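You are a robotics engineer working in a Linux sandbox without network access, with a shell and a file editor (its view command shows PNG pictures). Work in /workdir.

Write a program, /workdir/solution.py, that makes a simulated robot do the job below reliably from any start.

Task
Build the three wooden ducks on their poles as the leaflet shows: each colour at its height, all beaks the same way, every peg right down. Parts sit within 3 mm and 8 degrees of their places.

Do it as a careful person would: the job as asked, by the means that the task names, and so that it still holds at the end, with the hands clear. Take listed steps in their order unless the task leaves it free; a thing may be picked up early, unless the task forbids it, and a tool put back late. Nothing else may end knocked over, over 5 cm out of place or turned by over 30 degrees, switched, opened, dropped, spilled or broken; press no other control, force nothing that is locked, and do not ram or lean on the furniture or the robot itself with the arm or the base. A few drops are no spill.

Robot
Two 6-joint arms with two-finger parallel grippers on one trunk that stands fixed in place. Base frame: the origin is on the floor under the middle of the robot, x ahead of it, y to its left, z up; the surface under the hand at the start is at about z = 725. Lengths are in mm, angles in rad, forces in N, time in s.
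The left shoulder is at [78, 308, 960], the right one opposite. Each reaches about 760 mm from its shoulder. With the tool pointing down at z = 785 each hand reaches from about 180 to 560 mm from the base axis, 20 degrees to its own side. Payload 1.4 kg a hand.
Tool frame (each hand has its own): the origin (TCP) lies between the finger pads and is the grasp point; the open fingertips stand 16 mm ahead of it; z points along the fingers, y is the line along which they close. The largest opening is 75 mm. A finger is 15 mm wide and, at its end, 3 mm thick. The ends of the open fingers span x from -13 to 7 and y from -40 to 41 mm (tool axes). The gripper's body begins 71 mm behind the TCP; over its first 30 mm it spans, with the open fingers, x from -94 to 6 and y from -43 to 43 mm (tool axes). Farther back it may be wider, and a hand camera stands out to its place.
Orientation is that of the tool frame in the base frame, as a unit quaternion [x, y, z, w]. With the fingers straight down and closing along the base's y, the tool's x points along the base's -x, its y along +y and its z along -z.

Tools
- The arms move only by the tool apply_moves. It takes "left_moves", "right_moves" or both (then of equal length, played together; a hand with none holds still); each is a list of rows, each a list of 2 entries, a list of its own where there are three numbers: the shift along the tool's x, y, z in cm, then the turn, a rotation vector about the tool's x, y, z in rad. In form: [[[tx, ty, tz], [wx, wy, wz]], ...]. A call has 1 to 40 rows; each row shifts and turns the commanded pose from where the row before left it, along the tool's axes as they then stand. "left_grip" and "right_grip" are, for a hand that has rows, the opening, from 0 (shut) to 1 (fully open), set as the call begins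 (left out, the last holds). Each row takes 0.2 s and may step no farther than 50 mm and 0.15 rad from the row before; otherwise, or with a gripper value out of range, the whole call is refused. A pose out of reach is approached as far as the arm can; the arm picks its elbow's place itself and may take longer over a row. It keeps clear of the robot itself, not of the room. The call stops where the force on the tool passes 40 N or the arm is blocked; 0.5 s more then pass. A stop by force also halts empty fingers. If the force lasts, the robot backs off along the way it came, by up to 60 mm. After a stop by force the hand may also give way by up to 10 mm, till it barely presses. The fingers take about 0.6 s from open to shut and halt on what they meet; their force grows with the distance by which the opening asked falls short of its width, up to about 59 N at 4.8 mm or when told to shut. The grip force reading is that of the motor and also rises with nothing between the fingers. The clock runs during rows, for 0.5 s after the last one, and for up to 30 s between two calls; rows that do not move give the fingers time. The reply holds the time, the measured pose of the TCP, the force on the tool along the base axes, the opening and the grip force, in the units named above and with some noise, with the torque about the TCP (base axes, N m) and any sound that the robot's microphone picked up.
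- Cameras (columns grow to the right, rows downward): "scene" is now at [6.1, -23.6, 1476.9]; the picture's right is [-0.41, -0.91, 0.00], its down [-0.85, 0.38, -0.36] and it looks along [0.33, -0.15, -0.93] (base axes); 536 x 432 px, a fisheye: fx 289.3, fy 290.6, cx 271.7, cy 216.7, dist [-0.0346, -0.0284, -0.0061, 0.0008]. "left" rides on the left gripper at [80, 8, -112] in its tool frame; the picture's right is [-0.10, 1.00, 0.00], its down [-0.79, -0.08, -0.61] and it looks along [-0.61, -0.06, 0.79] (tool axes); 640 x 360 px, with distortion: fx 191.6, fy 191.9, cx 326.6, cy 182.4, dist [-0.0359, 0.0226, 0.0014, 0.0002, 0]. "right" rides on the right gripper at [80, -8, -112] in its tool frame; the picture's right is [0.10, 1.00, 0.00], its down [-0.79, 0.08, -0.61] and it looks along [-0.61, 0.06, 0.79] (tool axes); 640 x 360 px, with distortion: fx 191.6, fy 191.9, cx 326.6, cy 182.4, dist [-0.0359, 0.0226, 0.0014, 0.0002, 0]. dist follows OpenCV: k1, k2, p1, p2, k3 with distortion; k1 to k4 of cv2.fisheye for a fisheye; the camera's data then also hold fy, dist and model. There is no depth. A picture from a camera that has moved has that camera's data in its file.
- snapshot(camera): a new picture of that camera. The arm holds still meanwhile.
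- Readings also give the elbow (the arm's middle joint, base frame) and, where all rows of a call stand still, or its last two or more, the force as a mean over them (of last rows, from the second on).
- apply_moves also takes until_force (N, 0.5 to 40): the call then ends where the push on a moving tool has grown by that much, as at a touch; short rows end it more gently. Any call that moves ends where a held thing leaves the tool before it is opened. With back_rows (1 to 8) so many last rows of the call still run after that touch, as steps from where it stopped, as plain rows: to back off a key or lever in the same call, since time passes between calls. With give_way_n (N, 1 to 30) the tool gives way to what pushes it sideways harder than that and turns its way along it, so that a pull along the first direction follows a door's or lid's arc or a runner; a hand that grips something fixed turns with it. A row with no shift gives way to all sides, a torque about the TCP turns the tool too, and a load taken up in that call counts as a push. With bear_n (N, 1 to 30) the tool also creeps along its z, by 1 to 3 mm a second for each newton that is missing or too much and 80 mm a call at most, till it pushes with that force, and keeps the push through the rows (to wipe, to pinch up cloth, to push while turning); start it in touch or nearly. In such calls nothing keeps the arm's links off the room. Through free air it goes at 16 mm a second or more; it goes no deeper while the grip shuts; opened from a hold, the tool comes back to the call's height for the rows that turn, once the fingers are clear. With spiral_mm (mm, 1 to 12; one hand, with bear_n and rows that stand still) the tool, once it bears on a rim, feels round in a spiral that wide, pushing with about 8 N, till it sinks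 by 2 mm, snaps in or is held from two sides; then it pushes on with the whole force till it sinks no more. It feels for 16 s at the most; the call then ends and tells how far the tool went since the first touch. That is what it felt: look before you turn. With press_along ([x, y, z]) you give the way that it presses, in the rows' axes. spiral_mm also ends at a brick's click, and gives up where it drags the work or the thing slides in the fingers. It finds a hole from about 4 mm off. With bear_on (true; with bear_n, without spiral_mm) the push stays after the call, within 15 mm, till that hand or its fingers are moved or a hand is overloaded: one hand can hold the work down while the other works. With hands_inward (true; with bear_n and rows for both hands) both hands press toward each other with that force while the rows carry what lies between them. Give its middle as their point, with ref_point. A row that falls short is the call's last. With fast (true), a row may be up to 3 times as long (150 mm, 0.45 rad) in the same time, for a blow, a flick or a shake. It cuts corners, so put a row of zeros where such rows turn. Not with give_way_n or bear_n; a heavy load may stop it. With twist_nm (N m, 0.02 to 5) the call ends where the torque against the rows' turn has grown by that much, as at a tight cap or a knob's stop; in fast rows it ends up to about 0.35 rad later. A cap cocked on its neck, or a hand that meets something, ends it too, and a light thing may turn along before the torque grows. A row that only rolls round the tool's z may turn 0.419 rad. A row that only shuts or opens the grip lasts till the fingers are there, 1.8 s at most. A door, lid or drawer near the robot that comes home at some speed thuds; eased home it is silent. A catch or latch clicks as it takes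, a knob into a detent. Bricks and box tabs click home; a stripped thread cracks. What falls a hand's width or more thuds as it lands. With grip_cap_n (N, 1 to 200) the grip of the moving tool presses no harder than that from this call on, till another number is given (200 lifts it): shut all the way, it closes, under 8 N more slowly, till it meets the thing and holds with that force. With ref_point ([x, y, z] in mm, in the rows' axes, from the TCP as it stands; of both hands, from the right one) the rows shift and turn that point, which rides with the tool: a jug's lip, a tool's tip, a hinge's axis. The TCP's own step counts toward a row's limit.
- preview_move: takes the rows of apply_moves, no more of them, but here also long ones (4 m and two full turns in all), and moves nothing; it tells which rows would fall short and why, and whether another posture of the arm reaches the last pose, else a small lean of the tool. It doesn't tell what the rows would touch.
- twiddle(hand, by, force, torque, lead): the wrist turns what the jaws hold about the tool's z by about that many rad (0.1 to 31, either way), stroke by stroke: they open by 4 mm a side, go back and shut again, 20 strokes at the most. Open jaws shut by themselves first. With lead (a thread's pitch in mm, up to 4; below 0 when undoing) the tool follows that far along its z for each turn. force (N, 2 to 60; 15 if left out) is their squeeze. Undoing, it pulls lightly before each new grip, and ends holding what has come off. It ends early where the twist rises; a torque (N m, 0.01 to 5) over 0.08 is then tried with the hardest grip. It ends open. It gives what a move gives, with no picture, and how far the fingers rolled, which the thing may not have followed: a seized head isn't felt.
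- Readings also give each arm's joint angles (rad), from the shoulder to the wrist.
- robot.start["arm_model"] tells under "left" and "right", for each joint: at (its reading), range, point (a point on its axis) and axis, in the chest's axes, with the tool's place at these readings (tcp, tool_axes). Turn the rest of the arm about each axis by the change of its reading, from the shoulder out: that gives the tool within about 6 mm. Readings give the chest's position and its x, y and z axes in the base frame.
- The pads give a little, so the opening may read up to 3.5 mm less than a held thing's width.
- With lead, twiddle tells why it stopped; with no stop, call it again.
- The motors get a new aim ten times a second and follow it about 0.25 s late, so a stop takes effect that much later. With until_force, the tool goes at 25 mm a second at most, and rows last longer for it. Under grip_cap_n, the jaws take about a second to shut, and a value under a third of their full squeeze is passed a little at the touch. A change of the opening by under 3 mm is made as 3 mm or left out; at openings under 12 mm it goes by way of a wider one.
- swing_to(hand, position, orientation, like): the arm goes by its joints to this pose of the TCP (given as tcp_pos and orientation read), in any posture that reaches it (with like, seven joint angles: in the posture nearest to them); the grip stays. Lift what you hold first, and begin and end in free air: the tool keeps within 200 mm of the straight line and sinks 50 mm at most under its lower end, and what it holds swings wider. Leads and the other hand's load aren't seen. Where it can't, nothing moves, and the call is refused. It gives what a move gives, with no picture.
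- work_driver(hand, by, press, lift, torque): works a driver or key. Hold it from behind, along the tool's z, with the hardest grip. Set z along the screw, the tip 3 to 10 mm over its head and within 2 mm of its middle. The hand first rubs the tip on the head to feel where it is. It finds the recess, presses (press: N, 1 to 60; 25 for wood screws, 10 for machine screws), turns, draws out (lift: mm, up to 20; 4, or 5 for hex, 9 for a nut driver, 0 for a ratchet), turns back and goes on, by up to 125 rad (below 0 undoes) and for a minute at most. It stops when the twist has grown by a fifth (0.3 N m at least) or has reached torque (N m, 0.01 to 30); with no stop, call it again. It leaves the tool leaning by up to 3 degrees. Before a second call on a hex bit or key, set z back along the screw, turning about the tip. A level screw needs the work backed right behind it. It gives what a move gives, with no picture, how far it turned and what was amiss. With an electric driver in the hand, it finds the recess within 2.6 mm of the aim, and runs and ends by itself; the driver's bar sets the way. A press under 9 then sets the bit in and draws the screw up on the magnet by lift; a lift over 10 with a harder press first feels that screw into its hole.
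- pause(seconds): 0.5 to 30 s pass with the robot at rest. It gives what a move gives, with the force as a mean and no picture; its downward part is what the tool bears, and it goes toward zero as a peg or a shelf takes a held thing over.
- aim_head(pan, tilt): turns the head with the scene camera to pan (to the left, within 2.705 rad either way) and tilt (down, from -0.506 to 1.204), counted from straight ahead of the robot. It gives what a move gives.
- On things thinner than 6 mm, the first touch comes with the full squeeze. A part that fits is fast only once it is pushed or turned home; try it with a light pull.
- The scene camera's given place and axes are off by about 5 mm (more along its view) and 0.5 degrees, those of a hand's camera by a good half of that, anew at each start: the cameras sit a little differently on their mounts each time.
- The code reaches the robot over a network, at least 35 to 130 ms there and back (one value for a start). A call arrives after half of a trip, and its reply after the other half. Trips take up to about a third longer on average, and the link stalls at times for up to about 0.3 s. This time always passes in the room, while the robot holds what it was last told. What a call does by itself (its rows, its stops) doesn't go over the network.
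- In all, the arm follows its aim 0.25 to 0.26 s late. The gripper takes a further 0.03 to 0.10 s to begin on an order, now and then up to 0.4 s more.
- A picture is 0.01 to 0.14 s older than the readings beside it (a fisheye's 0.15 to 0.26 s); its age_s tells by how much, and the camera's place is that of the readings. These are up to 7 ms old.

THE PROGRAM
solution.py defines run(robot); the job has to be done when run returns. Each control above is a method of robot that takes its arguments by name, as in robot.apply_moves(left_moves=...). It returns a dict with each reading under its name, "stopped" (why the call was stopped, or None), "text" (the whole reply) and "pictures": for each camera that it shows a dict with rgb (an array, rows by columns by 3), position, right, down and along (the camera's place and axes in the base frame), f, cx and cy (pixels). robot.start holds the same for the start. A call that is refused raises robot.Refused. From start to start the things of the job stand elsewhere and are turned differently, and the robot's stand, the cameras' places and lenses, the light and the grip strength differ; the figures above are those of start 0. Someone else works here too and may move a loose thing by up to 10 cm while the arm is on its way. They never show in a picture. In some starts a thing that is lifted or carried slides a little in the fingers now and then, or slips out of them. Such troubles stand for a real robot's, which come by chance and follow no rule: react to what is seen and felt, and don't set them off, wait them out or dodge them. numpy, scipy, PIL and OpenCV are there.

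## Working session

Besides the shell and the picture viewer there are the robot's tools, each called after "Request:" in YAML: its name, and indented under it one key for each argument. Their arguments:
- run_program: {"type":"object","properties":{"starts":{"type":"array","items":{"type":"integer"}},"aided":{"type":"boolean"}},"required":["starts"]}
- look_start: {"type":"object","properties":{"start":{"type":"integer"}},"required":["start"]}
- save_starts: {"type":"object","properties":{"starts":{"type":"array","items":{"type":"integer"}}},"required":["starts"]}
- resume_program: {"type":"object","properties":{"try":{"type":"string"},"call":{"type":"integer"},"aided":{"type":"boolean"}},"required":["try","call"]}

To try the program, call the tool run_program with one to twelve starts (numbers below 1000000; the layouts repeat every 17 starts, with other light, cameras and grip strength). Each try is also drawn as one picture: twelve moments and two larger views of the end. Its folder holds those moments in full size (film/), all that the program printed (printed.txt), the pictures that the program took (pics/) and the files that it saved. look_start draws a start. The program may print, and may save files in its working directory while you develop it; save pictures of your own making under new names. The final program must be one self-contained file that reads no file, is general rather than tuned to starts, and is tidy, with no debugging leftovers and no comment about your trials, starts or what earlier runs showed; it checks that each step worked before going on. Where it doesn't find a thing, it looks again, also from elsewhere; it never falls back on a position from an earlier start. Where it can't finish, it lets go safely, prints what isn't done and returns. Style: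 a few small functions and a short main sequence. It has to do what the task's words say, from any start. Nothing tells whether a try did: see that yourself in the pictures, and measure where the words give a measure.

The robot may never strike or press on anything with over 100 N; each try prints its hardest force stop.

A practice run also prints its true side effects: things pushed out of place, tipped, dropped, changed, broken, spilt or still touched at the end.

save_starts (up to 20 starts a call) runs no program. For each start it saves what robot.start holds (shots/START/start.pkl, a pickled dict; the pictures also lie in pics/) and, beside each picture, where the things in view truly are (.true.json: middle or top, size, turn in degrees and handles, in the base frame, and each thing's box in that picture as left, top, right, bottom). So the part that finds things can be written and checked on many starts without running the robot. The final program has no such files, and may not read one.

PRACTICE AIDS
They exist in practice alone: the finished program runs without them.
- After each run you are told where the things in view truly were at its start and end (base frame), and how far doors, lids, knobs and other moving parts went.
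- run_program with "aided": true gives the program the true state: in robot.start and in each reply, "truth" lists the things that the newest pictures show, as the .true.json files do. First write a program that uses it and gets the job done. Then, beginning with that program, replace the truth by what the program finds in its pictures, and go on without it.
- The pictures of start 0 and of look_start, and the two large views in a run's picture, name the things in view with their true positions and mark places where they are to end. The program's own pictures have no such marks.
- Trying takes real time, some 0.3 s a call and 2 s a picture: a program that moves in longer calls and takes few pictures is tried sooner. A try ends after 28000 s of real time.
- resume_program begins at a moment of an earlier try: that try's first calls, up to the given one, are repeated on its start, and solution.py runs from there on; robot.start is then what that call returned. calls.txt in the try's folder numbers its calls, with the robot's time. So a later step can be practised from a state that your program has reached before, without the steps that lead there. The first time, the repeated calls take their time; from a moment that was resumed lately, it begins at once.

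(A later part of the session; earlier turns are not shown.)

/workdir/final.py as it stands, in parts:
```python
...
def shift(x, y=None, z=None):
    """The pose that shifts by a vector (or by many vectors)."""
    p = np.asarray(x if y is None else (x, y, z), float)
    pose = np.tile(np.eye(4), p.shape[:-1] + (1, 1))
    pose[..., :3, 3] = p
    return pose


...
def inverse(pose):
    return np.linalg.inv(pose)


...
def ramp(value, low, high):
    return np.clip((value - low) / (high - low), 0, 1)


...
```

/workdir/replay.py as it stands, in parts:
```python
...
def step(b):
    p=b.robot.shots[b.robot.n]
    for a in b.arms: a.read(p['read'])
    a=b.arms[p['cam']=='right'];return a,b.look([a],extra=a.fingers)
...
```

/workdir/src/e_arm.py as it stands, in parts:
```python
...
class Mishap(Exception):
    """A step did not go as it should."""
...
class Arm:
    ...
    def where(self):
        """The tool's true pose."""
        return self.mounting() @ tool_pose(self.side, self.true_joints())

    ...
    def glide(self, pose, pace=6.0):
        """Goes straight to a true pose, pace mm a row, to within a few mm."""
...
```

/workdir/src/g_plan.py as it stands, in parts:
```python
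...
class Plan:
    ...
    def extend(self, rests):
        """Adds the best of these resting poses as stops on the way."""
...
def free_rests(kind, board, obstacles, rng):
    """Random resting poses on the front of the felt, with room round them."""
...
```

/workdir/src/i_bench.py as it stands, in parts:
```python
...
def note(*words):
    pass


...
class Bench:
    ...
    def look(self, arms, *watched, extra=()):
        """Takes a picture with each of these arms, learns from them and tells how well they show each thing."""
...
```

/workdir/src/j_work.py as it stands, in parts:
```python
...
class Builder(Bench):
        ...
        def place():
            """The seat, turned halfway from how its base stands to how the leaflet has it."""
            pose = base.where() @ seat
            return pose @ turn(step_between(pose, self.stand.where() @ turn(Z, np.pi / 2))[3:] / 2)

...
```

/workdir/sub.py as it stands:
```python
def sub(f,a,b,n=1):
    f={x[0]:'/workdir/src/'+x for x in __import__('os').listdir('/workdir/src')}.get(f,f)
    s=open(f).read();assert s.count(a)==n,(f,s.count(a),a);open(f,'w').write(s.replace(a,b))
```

View /workdir/v/a.png

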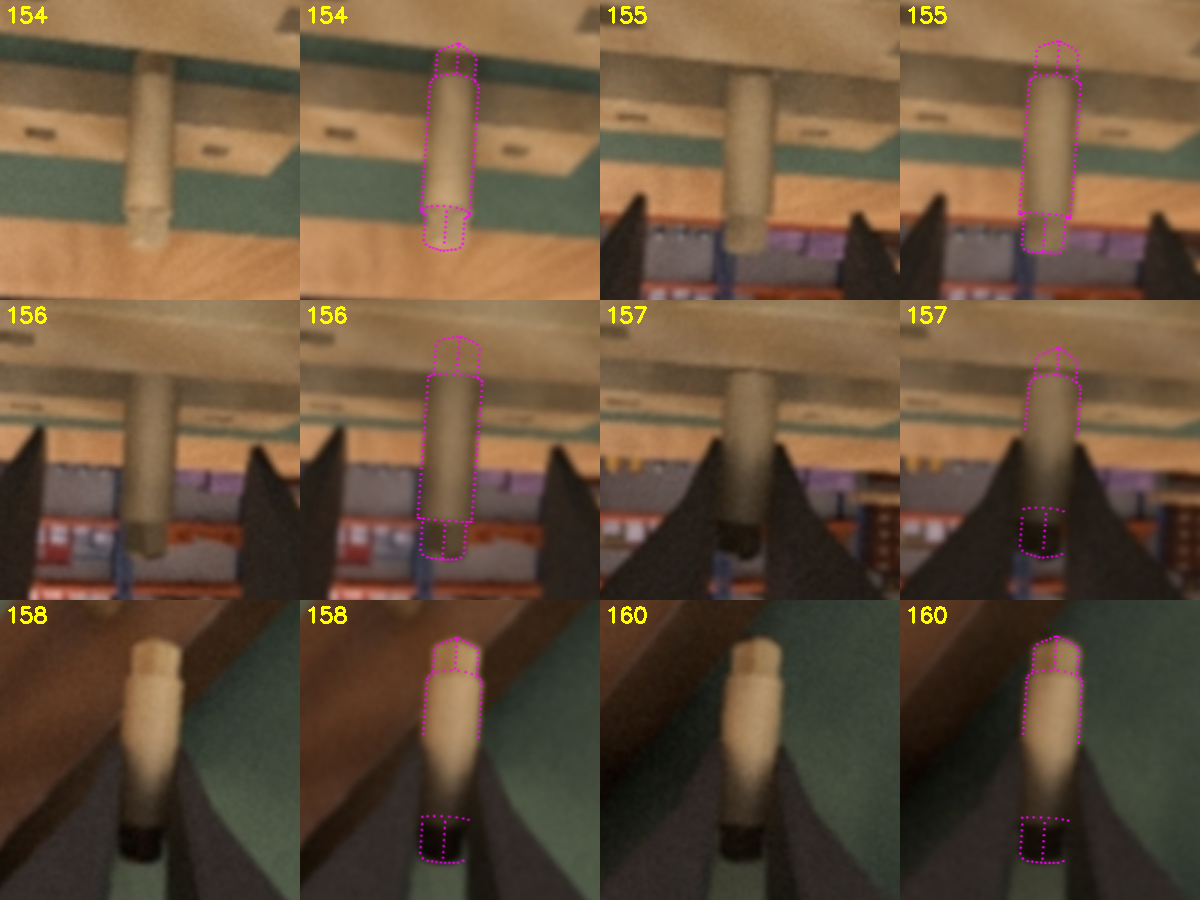

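```bash
cd /workdir && python3 - <<'E'
from sub import sub
sub('i','''    def look(self, arms, *watched, extra=()):
        """Takes a picture with each of these arms, learns from them and tells how well they show each thing."""''','''    def look(self, arms, *watched, extra=(), least=0.4):
        """Takes a picture with each of these arms, learns from them and tells how well they show each thing.
        A watched thing that fits badly is sought nearby, where it has to show at least so well."""''')
sub('i','''max(scores[thing] + 0.1, 0.4)''','''max(scores[thing] + 0.1, least)''')
sub('j','''        self.look([arm], part)
        arm.glide(shift(0, 0, LIFT) @ arm.where())''','''        self.look([arm], part, least=0.65)
        arm.glide(shift(0, 0, LIFT) @ arm.where())''')
sub('e','''self.halted = np.zeros(6), None, 0, False
''','''self.halted, self.tried = np.zeros(6), None, 0, False, []
''')
sub('e','''errors: joint zeros, passing joint errors and the shoulder's step."""''','''

    errors: joint zeros, passing joint errors and the shoulder's step; halted: whether its last move broke off;
    tried: the tool poses that it has made for since a part was last set."""''')
sub('e','''its gripper and camera. \n''','''its gripper and camera.\n''')
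sub('g','''        costs[index] = worst
''','''        costs[index] = worst
    for tried in arm.tried:
        costs += 1.5 * ramp(np.linalg.norm((tools - tried) * (1, 1, 1, 0.01), axis=(1, 2)), 0.7, 0.2)
''')
sub('j','''        note("  opening", opening, width)
''','''        arm.tried.append(goal)
''')
sub('j','''        goal = stop @ inverse(part.pose)
''','''        goal = stop @ inverse(part.pose)
        arm.tried.append(goal)
''')
sub('j','''        goal, roll = place() @ inverse(part.pose), 0
''','''        goal, roll = place() @ inverse(part.pose), 0
        arm.tried.append(goal)
''')
sub('j','''            if np.linalg.norm(miss[:3]) < 2.0 + attempt / 2:
                break
        else:
            raise Mishap(f"the fingers did not get to the {part.name}")
''','''            if np.linalg.norm(miss[:3]) < 2.0 + attempt / 2:
                break
            if np.linalg.norm(miss[:3]) > 12 or attempt == 4:
                raise Mishap(f"the fingers did not get to the {part.name}")
''')
sub('j','''            if np.isfinite(costs.min()):
                break
            plan.extend(free_rests(plan.kind, self.felt.where(), plan.obstacles, self.rng))
        else:''','''            if good_enough(costs.min() - 2, level):
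                break
            plan.extend(free_rests(plan.kind, self.felt.where(), plan.obstacles, self.rng))
        else:''')
sub('j','''            if cost < 2.5 + 1.5 * level or (level > 1 and np.isfinite(cost)):
''','''            if good_enough(cost, level):
''')
sub('j','''class Builder(Bench):''','''def good_enough(cost, level):
    """The longer a plan has been extended, the more awkward a way will do."""
    return cost < (2.5 + 1.5 * level if level < 2 else np.inf)


class Builder(Bench):''')
sub('j','''            most, idle = max(most, count), 0 if count > most else idle + 1
''','''            most, idle = max(most, count), 0 if count > most else idle + 1
            for arm in self.arms * (idle == 0):
                arm.tried = []
''')
E
grep -n "class Arm" -A6 src/e_arm.py; cat dev_solution.py; diff dev_solution.py solution.py; python3 -c "import exp"
```

```text
17:class Arm:
18-    """An arm with its gripper and camera.
19-
20-    errors: joint zeros, passing joint errors and the shoulder's step; halted: whether its last move broke off;
21-    tried: the tool poses that it has made for since a part was last set."""
22-
23-    def __init__(self, robot, belief, name, side):
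import sys
sys.path.insert(0,'/workdir')
import exp
def run(robot): exp.main(robot)
```

Request:
run_program:
  starts: [12,1,34,41,43,44,45,48,49]
  aided: true

```text
start 12: the program ran to its end; ended at 1413 s after 557 calls; force stops 0; side effects: none; picture: runs/036_start12/film.png
truly, at the start (base frame, mm): short pole middle [400.0, -395.0, 783.0], turned -90.0 degrees; red duck body middle [376.0, 88.0, 750.0], turned 68.0 degrees; duck neck middle [437.0, -302.0, 762.0], turned -169.0 degrees; duck head middle [332.0, 180.0, 734.0], turned -61.0 degrees; long pole middle [400.0, -455.0, 813.0], turned -90.0 degrees; yellow duck body middle [341.0, -156.0, 746.0], turned 149.0 degrees; duck neck middle [460.0, -507.0, 762.0], turned -83.0 degrees; duck head middle [464.0, 317.0, 734.0], turned -17.0 degrees; middle pole middle [400.0, -335.0, 798.0], turned -90.0 degrees; blue duck body middle [358.0, -6.0, 750.0], turned 155.0 degrees; duck neck middle [525.0, -404.0, 762.0], turned 85.0 degrees; duck head middle [398.0, -83.0, 743.0], turned 152.0 degrees; walnut stand middle [510.0, -115.0, 749.0], turned -90.0 degrees; duck kit board middle [500.0, -115.0, 736.0], turned -90.0 degrees
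truly, at the end (base frame, mm): short pole middle [508.0, -18.0, 799.0], turned -89.0 degrees; red duck body middle [509.0, -25.0, 850.0], turned -86.0 degrees; duck neck middle [508.0, -96.0, 936.0], turned -179.0 degrees; duck head middle [508.0, -87.0, 963.0], turned -89.0 degrees; long pole middle [508.0, -115.0, 829.0], turned 1.0 degrees; yellow duck body middle [509.0, -122.0, 910.0], turned -89.0 degrees; duck neck middle [507.0, 1.0, 876.0], turned 1.0 degrees; duck head middle [507.0, 11.0, 903.0], turned -89.0 degrees; middle pole middle [508.0, -213.0, 814.0], turned -90.0 degrees; blue duck body middle [508.0, -219.0, 880.0], turned -90.0 degrees; duck neck middle [508.0, -193.0, 906.0], turned 90.0 degrees; duck head middle [508.0, -183.0, 933.0], turned -90.0 degrees
truly, parts that move: ginger sweet carton back flap turns from 0 (shut) to 108 (open) degrees: 106 at the start, 106 to 106 on the way, 106 at the end; ginger sweet carton left flap turns from 0 (shut) to 108 (open) degrees: 100 at the start, 100 to 100 on the way, 100 at the end
Trying again: the head is not where it was
Trying again: the head cannot be brought to its place
Trying again: the head cannot be brought to its place

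start 1: the program ran to its end; ended at 6049 s after 2123 calls; force stops 0; side effects: sotdae head0 on the floor; picture: runs/036_start1/film.png
truly, at the start (base frame, mm): short pole middle [500.0, -245.0, 783.0], turned -90.0 degrees; red duck body middle [463.0, 44.0, 750.0], turned -131.0 degrees; duck neck middle [474.0, -93.0, 762.0], turned -97.0 degrees; duck head middle [616.0, 323.0, 743.0], turned -15.0 degrees; long pole middle [500.0, -305.0, 813.0], turned -90.0 degrees; yellow duck body middle [558.0, 440.0, 750.0], turned -177.0 degrees; duck neck middle [467.0, -330.0, 762.0], turned -125.0 degrees; duck head middle [445.0, 453.0, 734.0], turned -104.0 degrees; middle pole middle [500.0, -185.0, 798.0], turned -90.0 degrees; blue duck body middle [489.0, 355.0, 750.0], turned 115.0 degrees; duck neck middle [652.0, -248.0, 762.0], turned -47.0 degrees; duck head middle [440.0, 145.0, 738.0], turned -27.0 degrees; walnut stand middle [610.0, 35.0, 749.0], turned -90.0 degrees; duck kit board middle [600.0, 35.0, 736.0], turned -90.0 degrees
truly, at the end (base frame, mm): short pole middle [606.0, 131.0, 799.0], turned -89.0 degrees; red duck body middle [606.0, 125.0, 850.0], turned -88.0 degrees; duck neck middle [605.0, 151.0, 876.0], turned 2.0 degrees; duck head middle [112.0, 287.0, 9.0], turned -95.0 degrees; long pole middle [608.0, 34.0, 829.0], turned -89.0 degrees; yellow duck body middle [608.0, 28.0, 910.0], turned -89.0 degrees; duck neck middle [607.0, 54.0, 936.0], turned -89.0 degrees; duck head middle [605.0, 161.0, 903.0], turned -88.0 degrees; middle pole middle [610.0, -63.0, 814.0], turned -89.0 degrees; blue duck body middle [610.0, -70.0, 880.0], turned -89.0 degrees; duck neck middle [610.0, -44.0, 906.0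], turned 1.0 degrees; duck head middle [609.0, -34.0, 933.0], turned -90.0 degrees
truly, parts that move: ginger sweet carton back flap turns from 0 (shut) to 108 (open) degrees: 106 at the start, 106 to 106 on the way, 106 at the end; ginger sweet carton left flap turns from 0 (shut) to 108 (open) degrees: 100 at the start, 100 to 100 on the way, 100 at the end; ginger sweet carton right flap turns from 0 (shut) to 108 (open) degrees: 98 at the start, 98 to 98 on the way, 98 at the end
Trying again: the left arm did not get there: stopped in row 2 (left hand): the held thing left the tool; the commanded pose is now the measured one
Trying again: no head was found
Trying again: no head was found
Trying again: no head was found
Trying again: no head was found
Trying again: no head was found
Trying again: no head was found
Trying again: no head was found
Trying again: no head was found
Trying again: no head was found
Trying again: no head was found
Trying again: no head was found
Trying again: no head was found
Not done: the head and what goes on it

start 34: the program ran to its end; ended at 1886 s after 719 calls; force stops 0; side effects: none; picture: runs/036_start34/film.png
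truly, at the start (base frame, mm): short pole middle [400.0, -395.0, 783.0], turned -90.0 degrees; red duck body middle [428.0, 309.0, 746.0], turned 32.0 degrees; duck neck middle [346.0, -117.0, 753.0], turned 81.0 degrees; duck head middle [514.0, 310.0, 738.0], turned -55.0 degrees; long pole middle [400.0, -455.0, 813.0], turned -90.0 degrees; yellow duck body middle [510.0, 119.0, 750.0], turned -90.0 degrees; duck neck middle [370.0, -368.0, 762.0], turned -23.0 degrees; duck head middle [385.0, 39.0, 743.0], turned 131.0 degrees; middle pole middle [400.0, -335.0, 798.0], turned -90.0 degrees; blue duck body middle [375.0, 214.0, 750.0], turned 130.0 degrees; duck neck middle [410.0, -521.0, 762.0], turned -131.0 degrees; duck head middle [344.0, 109.0, 739.0], turned -152.0 degrees; walnut stand middle [510.0, -115.0, 749.0], turned -90.0 degrees; duck kit board middle [500.0, -115.0, 736.0], turned -90.0 degrees
truly, at the end (base frame, mm): short pole middle [512.0, -19.0, 799.0], turned -91.0 degrees; red duck body middle [512.0, -25.0, 850.0], turned -91.0 degrees; duck neck middle [510.0, -193.0, 906.0], turned -1.0 degrees; duck head middle [512.0, -81.0, 963.0], turned -91.0 degrees; long pole middle [511.0, -114.0, 829.0], turned -91.0 degrees; yellow duck body middle [511.0, -118.0, 911.0], turned -91.0 degrees; duck neck middle [511.0, -92.0, 936.0], turned -1.0 degrees; duck head middle [512.0, 11.0, 903.0], turned -91.0 degrees; middle pole middle [510.0, -213.0, 814.0], turned -91.0 degrees; blue duck body middle [510.0, -218.0, 880.0], turned -91.0 degrees; duck neck middle [512.0, 1.0, 876.0], turned -91.0 degrees; duck head middle [510.0, -183.0, 933.0], turned -91.0 degrees
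truly, parts that move: ginger sweet carton back flap turns from 0 (shut) to 108 (open) degrees: 106 at the start, 106 to 106 on the way, 106 at the end; ginger sweet carton left flap turns from 0 (shut) to 108 (open) degrees: 100 at the start, 100 to 100 on the way, 100 at the end
Trying again: the head is not where it was
Trying again: the right arm did not get there: stopped in row 17 (right hand): the held thing left the tool; the commanded pose is now the measured one

start 41: the program ran to its end; ended at 1741 s after 721 calls; force stops 0; side effects: none; picture: runs/036_start41/film.png
truly, at the start (base frame, mm): short pole middle [450.0, -345.0, 783.0], turned -90.0 degrees; red duck body middle [421.0, 280.0, 750.0], turned -123.0 degrees; duck neck middle [377.0, -218.0, 732.0], turned -85.0 degrees; duck head middle [456.0, 110.0, 743.0], turned -107.0 degrees; long pole middle [450.0, -405.0, 813.0], turned -90.0 degrees; yellow duck body middle [560.0, 169.0, 750.0], turned -90.0 degrees; duck neck middle [554.0, -314.0, 762.0], turned -95.0 degrees; duck head middle [441.0, 193.0, 743.0], turned -150.0 degrees; middle pole middle [450.0, -285.0, 798.0], turned -90.0 degrees; blue duck body middle [413.0, 11.0, 750.0], turned 119.0 degrees; duck neck middle [546.0, -482.0, 753.0], turned 36.0 degrees; duck head middle [436.0, 361.0, 737.0], turned -138.0 degrees; duck kit board middle [550.0, -65.0, 736.0], turned -90.0 degrees; walnut stand middle [560.0, -65.0, 749.0], turned -90.0 degrees
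truly, at the end (base frame, mm): short pole middle [560.0, 32.0, 799.0], turned -91.0 degrees; red duck body middle [560.0, 25.0, 850.0], turned -92.0 degrees; duck neck middle [560.0, -45.0, 936.0], turned 88.0 degrees; duck head middle [560.0, -133.0, 933.0], turned -91.0 degrees; long pole middle [560.0, -65.0, 829.0], turned -89.0 degrees; yellow duck body middle [560.0, -72.0, 910.0], turned -90.0 degrees; duck neck middle [560.0, -143.0, 906.0], turned -90.0 degrees; duck head middle [562.0, 61.0, 903.0], turned -92.0 degrees; middle pole middle [560.0, -163.0, 814.0], turned -90.0 degrees; blue duck body middle [559.0, -169.0, 880.0], turned -91.0 degrees; duck neck middle [561.0, 51.0, 876.0], turned 88.0 degrees; duck head middle [561.0, -36.0, 963.0], turned -93.0 degrees
truly, parts that move: ginger sweet carton back flap turns from 0 (shut) to 108 (open) degrees: 106 at the start, 106 to 106 on the way, 106 at the end; ginger sweet carton left flap turns from 0 (shut) to 108 (open) degrees: 100 at the start, 100 to 100 on the way, 100 at the end
Trying again: the neck has slid in the fingers, or its seat has moved
Trying again: the head has moved
Trying again: the head has moved

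start 43: the program ran to its end; ended at 1245 s after 523 calls; force stops 0; side effects: none; picture: runs/036_start43/film.png
truly, at the start (base frame, mm): short pole middle [400.0, -295.0, 783.0], turned -90.0 degrees; red duck body middle [484.0, 197.0, 750.0], turned -22.0 degrees; duck neck middle [372.0, -70.0, 762.0], turned -87.0 degrees; duck head middle [502.0, 256.0, 743.0], turned 146.0 degrees; long pole middle [400.0, -355.0, 813.0], turned -90.0 degrees; yellow duck body middle [524.0, 389.0, 750.0], turned -76.0 degrees; duck neck middle [561.0, -382.0, 762.0], turned 81.0 degrees; duck head middle [378.0, 399.0, 743.0], turned 80.0 degrees; middle pole middle [400.0, -235.0, 798.0], turned -90.0 degrees; blue duck body middle [342.0, -7.0, 746.0], turned -173.0 degrees; duck neck middle [594.0, -271.0, 762.0], turned 7.0 degrees; duck head middle [331.0, 172.0, 734.0], turned -14.0 degrees; duck kit board middle [500.0, -15.0, 736.0], turned -90.0 degrees; walnut stand middle [510.0, -15.0, 749.0], turned -90.0 degrees
truly, at the end (base frame, mm): short pole middle [510.0, 81.0, 799.0], turned -90.0 degrees; red duck body middle [510.0, 75.0, 850.0], turned -90.0 degrees; duck neck middle [511.0, 101.0, 876.0], turned -1.0 degrees; duck head middle [510.0, -83.0, 933.0], turned -89.0 degrees; long pole middle [510.0, -15.0, 829.0], turned -90.0 degrees; yellow duck body middle [509.0, -22.0, 910.0], turned -89.0 degrees; duck neck middle [510.0, -93.0, 906.0], turned 91.0 degrees; duck head middle [511.0, 111.0, 903.0], turned -91.0 degrees; middle pole middle [509.0, -113.0, 814.0], turned -90.0 degrees; blue duck body middle [509.0, -119.0, 880.0], turned -90.0 degrees; duck neck middle [509.0, 4.0, 936.0], turned -1.0 degrees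; duck head middle [509.0, 14.0, 963.0], turned -91.0 degrees
truly, parts that move: ginger sweet carton back flap turns from 0 (shut) to 108 (open) degrees: 106 at the start, 106 to 106 on the way, 106 at the end; ginger sweet carton left flap turns from 0 (shut) to 108 (open) degrees: 100 at the start, 100 to 100 on the way, 100 at the end

start 44: the program ran to its end; ended at 4395 s after 1340 calls; force stops 0; side effects: none; picture: runs/036_start44/film.png
truly, at the start (base frame, mm): short pole middle [500.0, -345.0, 783.0], turned -90.0 degrees; red duck body middle [482.0, -16.0, 750.0], turned 84.0 degrees; duck neck middle [476.0, -145.0, 762.0], turned 152.0 degrees; duck head middle [449.0, 240.0, 741.0], turned 166.0 degrees; long pole middle [500.0, -405.0, 813.0], turned -90.0 degrees; yellow duck body middle [532.0, 317.0, 750.0], turned 93.0 degrees; duck neck middle [468.0, -376.0, 762.0], turned -168.0 degrees; duck head middle [432.0, 111.0, 737.0], turned 12.0 degrees; middle pole middle [500.0, -285.0, 798.0], turned -90.0 degrees; blue duck body middle [550.0, 146.0, 750.0], turned 129.0 degrees; duck neck middle [588.0, -445.0, 762.0], turned 25.0 degrees; duck head middle [625.0, 109.0, 743.0], turned 10.0 degrees; duck kit board middle [600.0, -65.0, 736.0], turned -90.0 degrees; walnut stand middle [610.0, -65.0, 749.0], turned -90.0 degrees
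truly, at the end (base frame, mm): short pole middle [610.0, 32.0, 799.0], turned -90.0 degrees; red duck body middle [610.0, 26.0, 850.0], turned -90.0 degrees; duck neck middle [476.0, -145.0, 762.0], turned 152.0 degrees; duck head middle [447.0, 243.0, 740.0], turned 166.0 degrees; long pole middle [609.0, -65.0, 829.0], turned -90.0 degrees; yellow duck body middle [567.0, 206.0, 745.0], turned 101.0 degrees; duck neck middle [468.0, -376.0, 762.0], turned -168.0 degrees; duck head middle [432.0, 110.0, 734.0], turned 9.0 degrees; middle pole middle [609.0, -162.0, 814.0], turned -89.0 degrees; blue duck body middle [609.0, -169.0, 880.0], turned -87.0 degrees; duck neck middle [588.0, -445.0, 762.0], turned 25.0 degrees; duck head middle [625.0, 109.0, 743.0], turned 10.0 degrees
truly, parts that move: ginger sweet carton back flap turns from 0 (shut) to 108 (open) degrees: 106 at the start, 106 to 106 on the way, 106 at the end; ginger sweet carton left flap turns from 0 (shut) to 108 (open) degrees: 100 at the start, 100 to 100 on the way, 100 at the end; ginger sweet carton right flap turns from 0 (shut) to 108 (open) degrees: 98 at the start, 98 to 98 on the way, 98 at the end
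Trying again: the blue body has slid in the fingers, or its seat has moved
Trying again: the yellow body has slid in the fingers
Trying again: no short pole was found
Trying again: no short pole was found
Trying again: no short pole was found
Trying again: no short pole was found
Trying again: no short pole was found
Trying again: no short pole was found
Trying again: no short pole was found
Not done: the short pole and what goes on it
Not done: the yellow body and what goes on it
Not done: the neck and what goes on it

start 45: the program ran to its end; ended at 1542 s after 648 calls; force stops 0; side effects: none; picture: runs/036_start45/film.png
truly, at the start (base frame, mm): short pole middle [450.0, -245.0, 783.0], turned -90.0 degrees; red duck body middle [445.0, 298.0, 750.0], turned -175.0 degrees; duck neck middle [423.0, -95.0, 762.0], turned -26.0 degrees; duck head middle [417.0, 198.0, 743.0], turned -105.0 degrees; long pole middle [450.0, -305.0, 813.0], turned -90.0 degrees; yellow duck body middle [525.0, 229.0, 750.0], turned -27.0 degrees; duck neck middle [579.0, -300.0, 762.0], turned 66.0 degrees; duck head middle [525.0, 455.0, 739.0], turned 52.0 degrees; middle pole middle [450.0, -185.0, 798.0], turned -90.0 degrees; blue duck body middle [397.0, 46.0, 749.0], turned 55.0 degrees; duck neck middle [495.0, -275.0, 762.0], turned 77.0 degrees; duck head middle [459.0, 347.0, 743.0], turned -31.0 degrees; walnut stand middle [560.0, 35.0, 749.0], turned -90.0 degrees; duck kit board middle [550.0, 35.0, 736.0], turned -90.0 degrees
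truly, at the end (base frame, mm): short pole middle [560.0, 131.0, 799.0], turned -91.0 degrees; red duck body middle [560.0, 125.0, 850.0], turned -91.0 degrees; duck neck middle [560.0, 151.0, 876.0], turned -1.0 degrees; duck head middle [560.0, -33.0, 933.0], turned -91.0 degrees; long pole middle [560.0, 34.0, 829.0], turned -91.0 degrees; yellow duck body middle [560.0, 28.0, 910.0], turned -90.0 degrees; duck neck middle [559.0, -43.0, 906.0], turned 89.0 degrees; duck head middle [560.0, 64.0, 963.0], turned -91.0 degrees; middle pole middle [559.0, -63.0, 814.0], turned -90.0 degrees; blue duck body middle [559.0, -69.0, 880.0], turned -90.0 degrees; duck neck middle [560.0, 54.0, 936.0], turned 90.0 degrees; duck head middle [561.0, 161.0, 903.0], turned -91.0 degrees
truly, parts that move: ginger sweet carton back flap turns from 0 (shut) to 108 (open) degrees: 106 at the start, 106 to 106 on the way, 106 at the end; ginger sweet carton left flap turns from 0 (shut) to 108 (open) degrees: 100 at the start, 100 to 100 on the way, 100 at the end
Trying again: the blue body has slid in the fingers

start 48: the program ran to its end; ended at 1190 s after 505 calls; force stops 0; side effects: none; picture: runs/036_start48/film.png
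truly, at the start (base frame, mm): short pole middle [450.0, -245.0, 783.0], turned -90.0 degrees; red duck body middle [379.0, 313.0, 736.0], turned 95.0 degrees; duck neck middle [460.0, -133.0, 762.0], turned 88.0 degrees; duck head middle [559.0, 302.0, 743.0], turned 114.0 degrees; long pole middle [450.0, -305.0, 813.0], turned -90.0 degrees; yellow duck body middle [428.0, 138.0, 750.0], turned -135.0 degrees; duck neck middle [395.0, -322.0, 753.0], turned -141.0 degrees; duck head middle [582.0, 386.0, 743.0], turned -91.0 degrees; middle pole middle [450.0, -185.0, 798.0], turned -90.0 degrees; blue duck body middle [406.0, 426.0, 750.0], turned 124.0 degrees; duck neck middle [568.0, -231.0, 762.0], turned -113.0 degrees; duck head middle [574.0, 458.0, 734.0], turned 7.0 degrees; walnut stand middle [560.0, 35.0, 749.0], turned -90.0 degrees; duck kit board middle [550.0, 35.0, 736.0], turned -90.0 degrees
truly, at the end (base frame, mm): short pole middle [560.0, 132.0, 799.0], turned -89.0 degrees; red duck body middle [560.0, 126.0, 850.0], turned -86.0 degrees; duck neck middle [559.0, 152.0, 876.0], turned -176.0 degrees; duck head middle [559.0, 302.0, 743.0], turned 114.0 degrees; long pole middle [560.0, 35.0, 829.0], turned -91.0 degrees; yellow duck body middle [559.0, 29.0, 910.0], turned -90.0 degrees; duck neck middle [560.0, -42.0, 906.0], turned -90.0 degrees; duck head middle [582.0, 386.0, 743.0], turned -91.0 degrees; middle pole middle [560.0, -62.0, 814.0], turned -90.0 degrees; blue duck body middle [560.0, -69.0, 880.0], turned -90.0 degrees; duck neck middle [555.0, -198.0, 750.0], turned 76.0 degrees; duck head middle [574.0, 458.0, 734.0], turned 7.0 degrees
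truly, parts that move: ginger sweet carton back flap turns from 0 (shut) to 108 (open) degrees: 106 at the start, 106 to 106 on the way, 106 at the end; ginger sweet carton left flap turns from 0 (shut) to 108 (open) degrees: 100 at the start, 100 to 100 on the way, 100 at the end
Trying again: the neck is not where it was
Trying again: the neck cannot be brought to its place
Trying again: the neck cannot be brought to its place
Trying again: the neck cannot be brought to its place
Trying again: the neck cannot be brought to its place
Trying again: the neck cannot be brought to its place
Trying again: the neck cannot be brought to its place
Trying again: the neck cannot be brought to its place
Trying again: the neck cannot be brought to its place
Trying again: the neck cannot be brought to its place
Trying again: the neck cannot be brought to its place
Trying again: the neck cannot be brought to its place
Trying again: the neck cannot be brought to its place
Trying again: the neck cannot be brought to its place
Not done: the neck and what goes on it
Not done: the head and what goes on it
Not done: the head and what goes on it

start 49: the program ran to its end; ended at 1240 s after 526 calls; force stops 0; side effects: none; picture: runs/036_start49/film.png
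truly, at the start (base frame, mm): short pole middle [400.0, -295.0, 783.0], turned -90.0 degrees; red duck body middle [372.0, 70.0, 750.0], turned 65.0 degrees; duck neck middle [346.0, -153.0, 753.0], turned -133.0 degrees; duck head middle [413.0, 175.0, 743.0], turned 165.0 degrees; long pole middle [400.0, -355.0, 813.0], turned -90.0 degrees; yellow duck body middle [473.0, 263.0, 750.0], turned 40.0 degrees; duck neck middle [345.0, -330.0, 753.0], turned 86.0 degrees; duck head middle [371.0, 380.0, 743.0], turned -74.0 degrees; middle pole middle [400.0, -235.0, 798.0], turned -90.0 degrees; blue duck body middle [345.0, 248.0, 749.0], turned 8.0 degrees; duck neck middle [493.0, -409.0, 762.0], turned 74.0 degrees; duck head middle [486.0, 378.0, 743.0], turned 176.0 degrees; walnut stand middle [510.0, -15.0, 749.0], turned -90.0 degrees; duck kit board middle [500.0, -15.0, 736.0], turned -90.0 degrees
truly, at the end (base frame, mm): short pole middle [510.0, 82.0, 799.0], turned -90.0 degrees; red duck body middle [510.0, 75.0, 850.0], turned -90.0 degrees; duck neck middle [511.0, 101.0, 876.0], turned -90.0 degrees; duck head middle [511.0, 111.0, 903.0], turned -89.0 degrees; long pole middle [510.0, -15.0, 829.0], turned -89.0 degrees; yellow duck body middle [510.0, -22.0, 910.0], turned -89.0 degrees; duck neck middle [509.0, 4.0, 936.0], turned 180.0 degrees; duck head middle [509.0, -83.0, 933.0], turned -88.0 degrees; middle pole middle [510.0, -112.0, 814.0], turned -89.0 degrees; blue duck body middle [510.0, -119.0, 880.0], turned -88.0 degrees; duck neck middle [509.0, -93.0, 906.0], turned -178.0 degrees; duck head middle [509.0, 14.0, 963.0], turned -90.0 degrees
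truly, parts that move: ginger sweet carton back flap turns from 0 (shut) to 108 (open) degrees: 106 at the start, 106 to 106 on the way, 106 at the end; ginger sweet carton left flap turns from 0 (shut) to 108 (open) degrees: 100 at the start, 100 to 100 on the way, 100 at the end
```

```bash
cd /workdir; ls; wc -l src/*.py; ls runs | tail -20
```

```text
__pycache__
ba.py
bak
bt.py
build.py
calib.pkl
cams.pkl
dev.py
dev_solution.py
dry.py
exp.py
exp2.py
exp3.py
f29.sh
fdry.sh
feas.py
final.py
kin.py
layouts.py
lg.sh
lib.py
masks.pkl
old
ov.py
pics
plot.py
poses.pkl
reach.py
replay.py
runs
s3.py
shots
show.py
sk.py
sm.sh
sol_build.py
solution.py
src
start0
sub.py
t13.py
t14.py
t15.py
t16.py
t17.py
t20.py
t21.py
t22.py
t23.py
t24.py
t25.py
t26.py
t27.py
t28.py
t29.py
t3.py
t30.py
t31.py
t32.py
t33.py
t34.py
t35.py
t36.py
t37.py
t38.py
t39.py
t40.py
t41.py
t42.py
t43.py
t44.py
t45.py
t46.py
t47.py
t5.py
t6.py
t7.py
t8.py
tr.py
v
views8.pkl
vis.py
zo.py
   127 src/a_geom.py
   122 src/b_shapes.py
   143 src/c_view.py
   127 src/d_map.py
   156 src/e_arm.py
    61 src/f_room.py
   253 src/g_plan.py
   177 src/h_find.py
   290 src/i_bench.py
   373 src/j_work.py
  1829 total
032_start8
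033_start5
033_start8
034_start4
035_start1
035_start12
035_start2
035_start3
035_start4
035_start5
035_start8
036_start1
036_start12
036_start34
036_start41
036_start43
036_start44
036_start45
036_start48
036_start49
```

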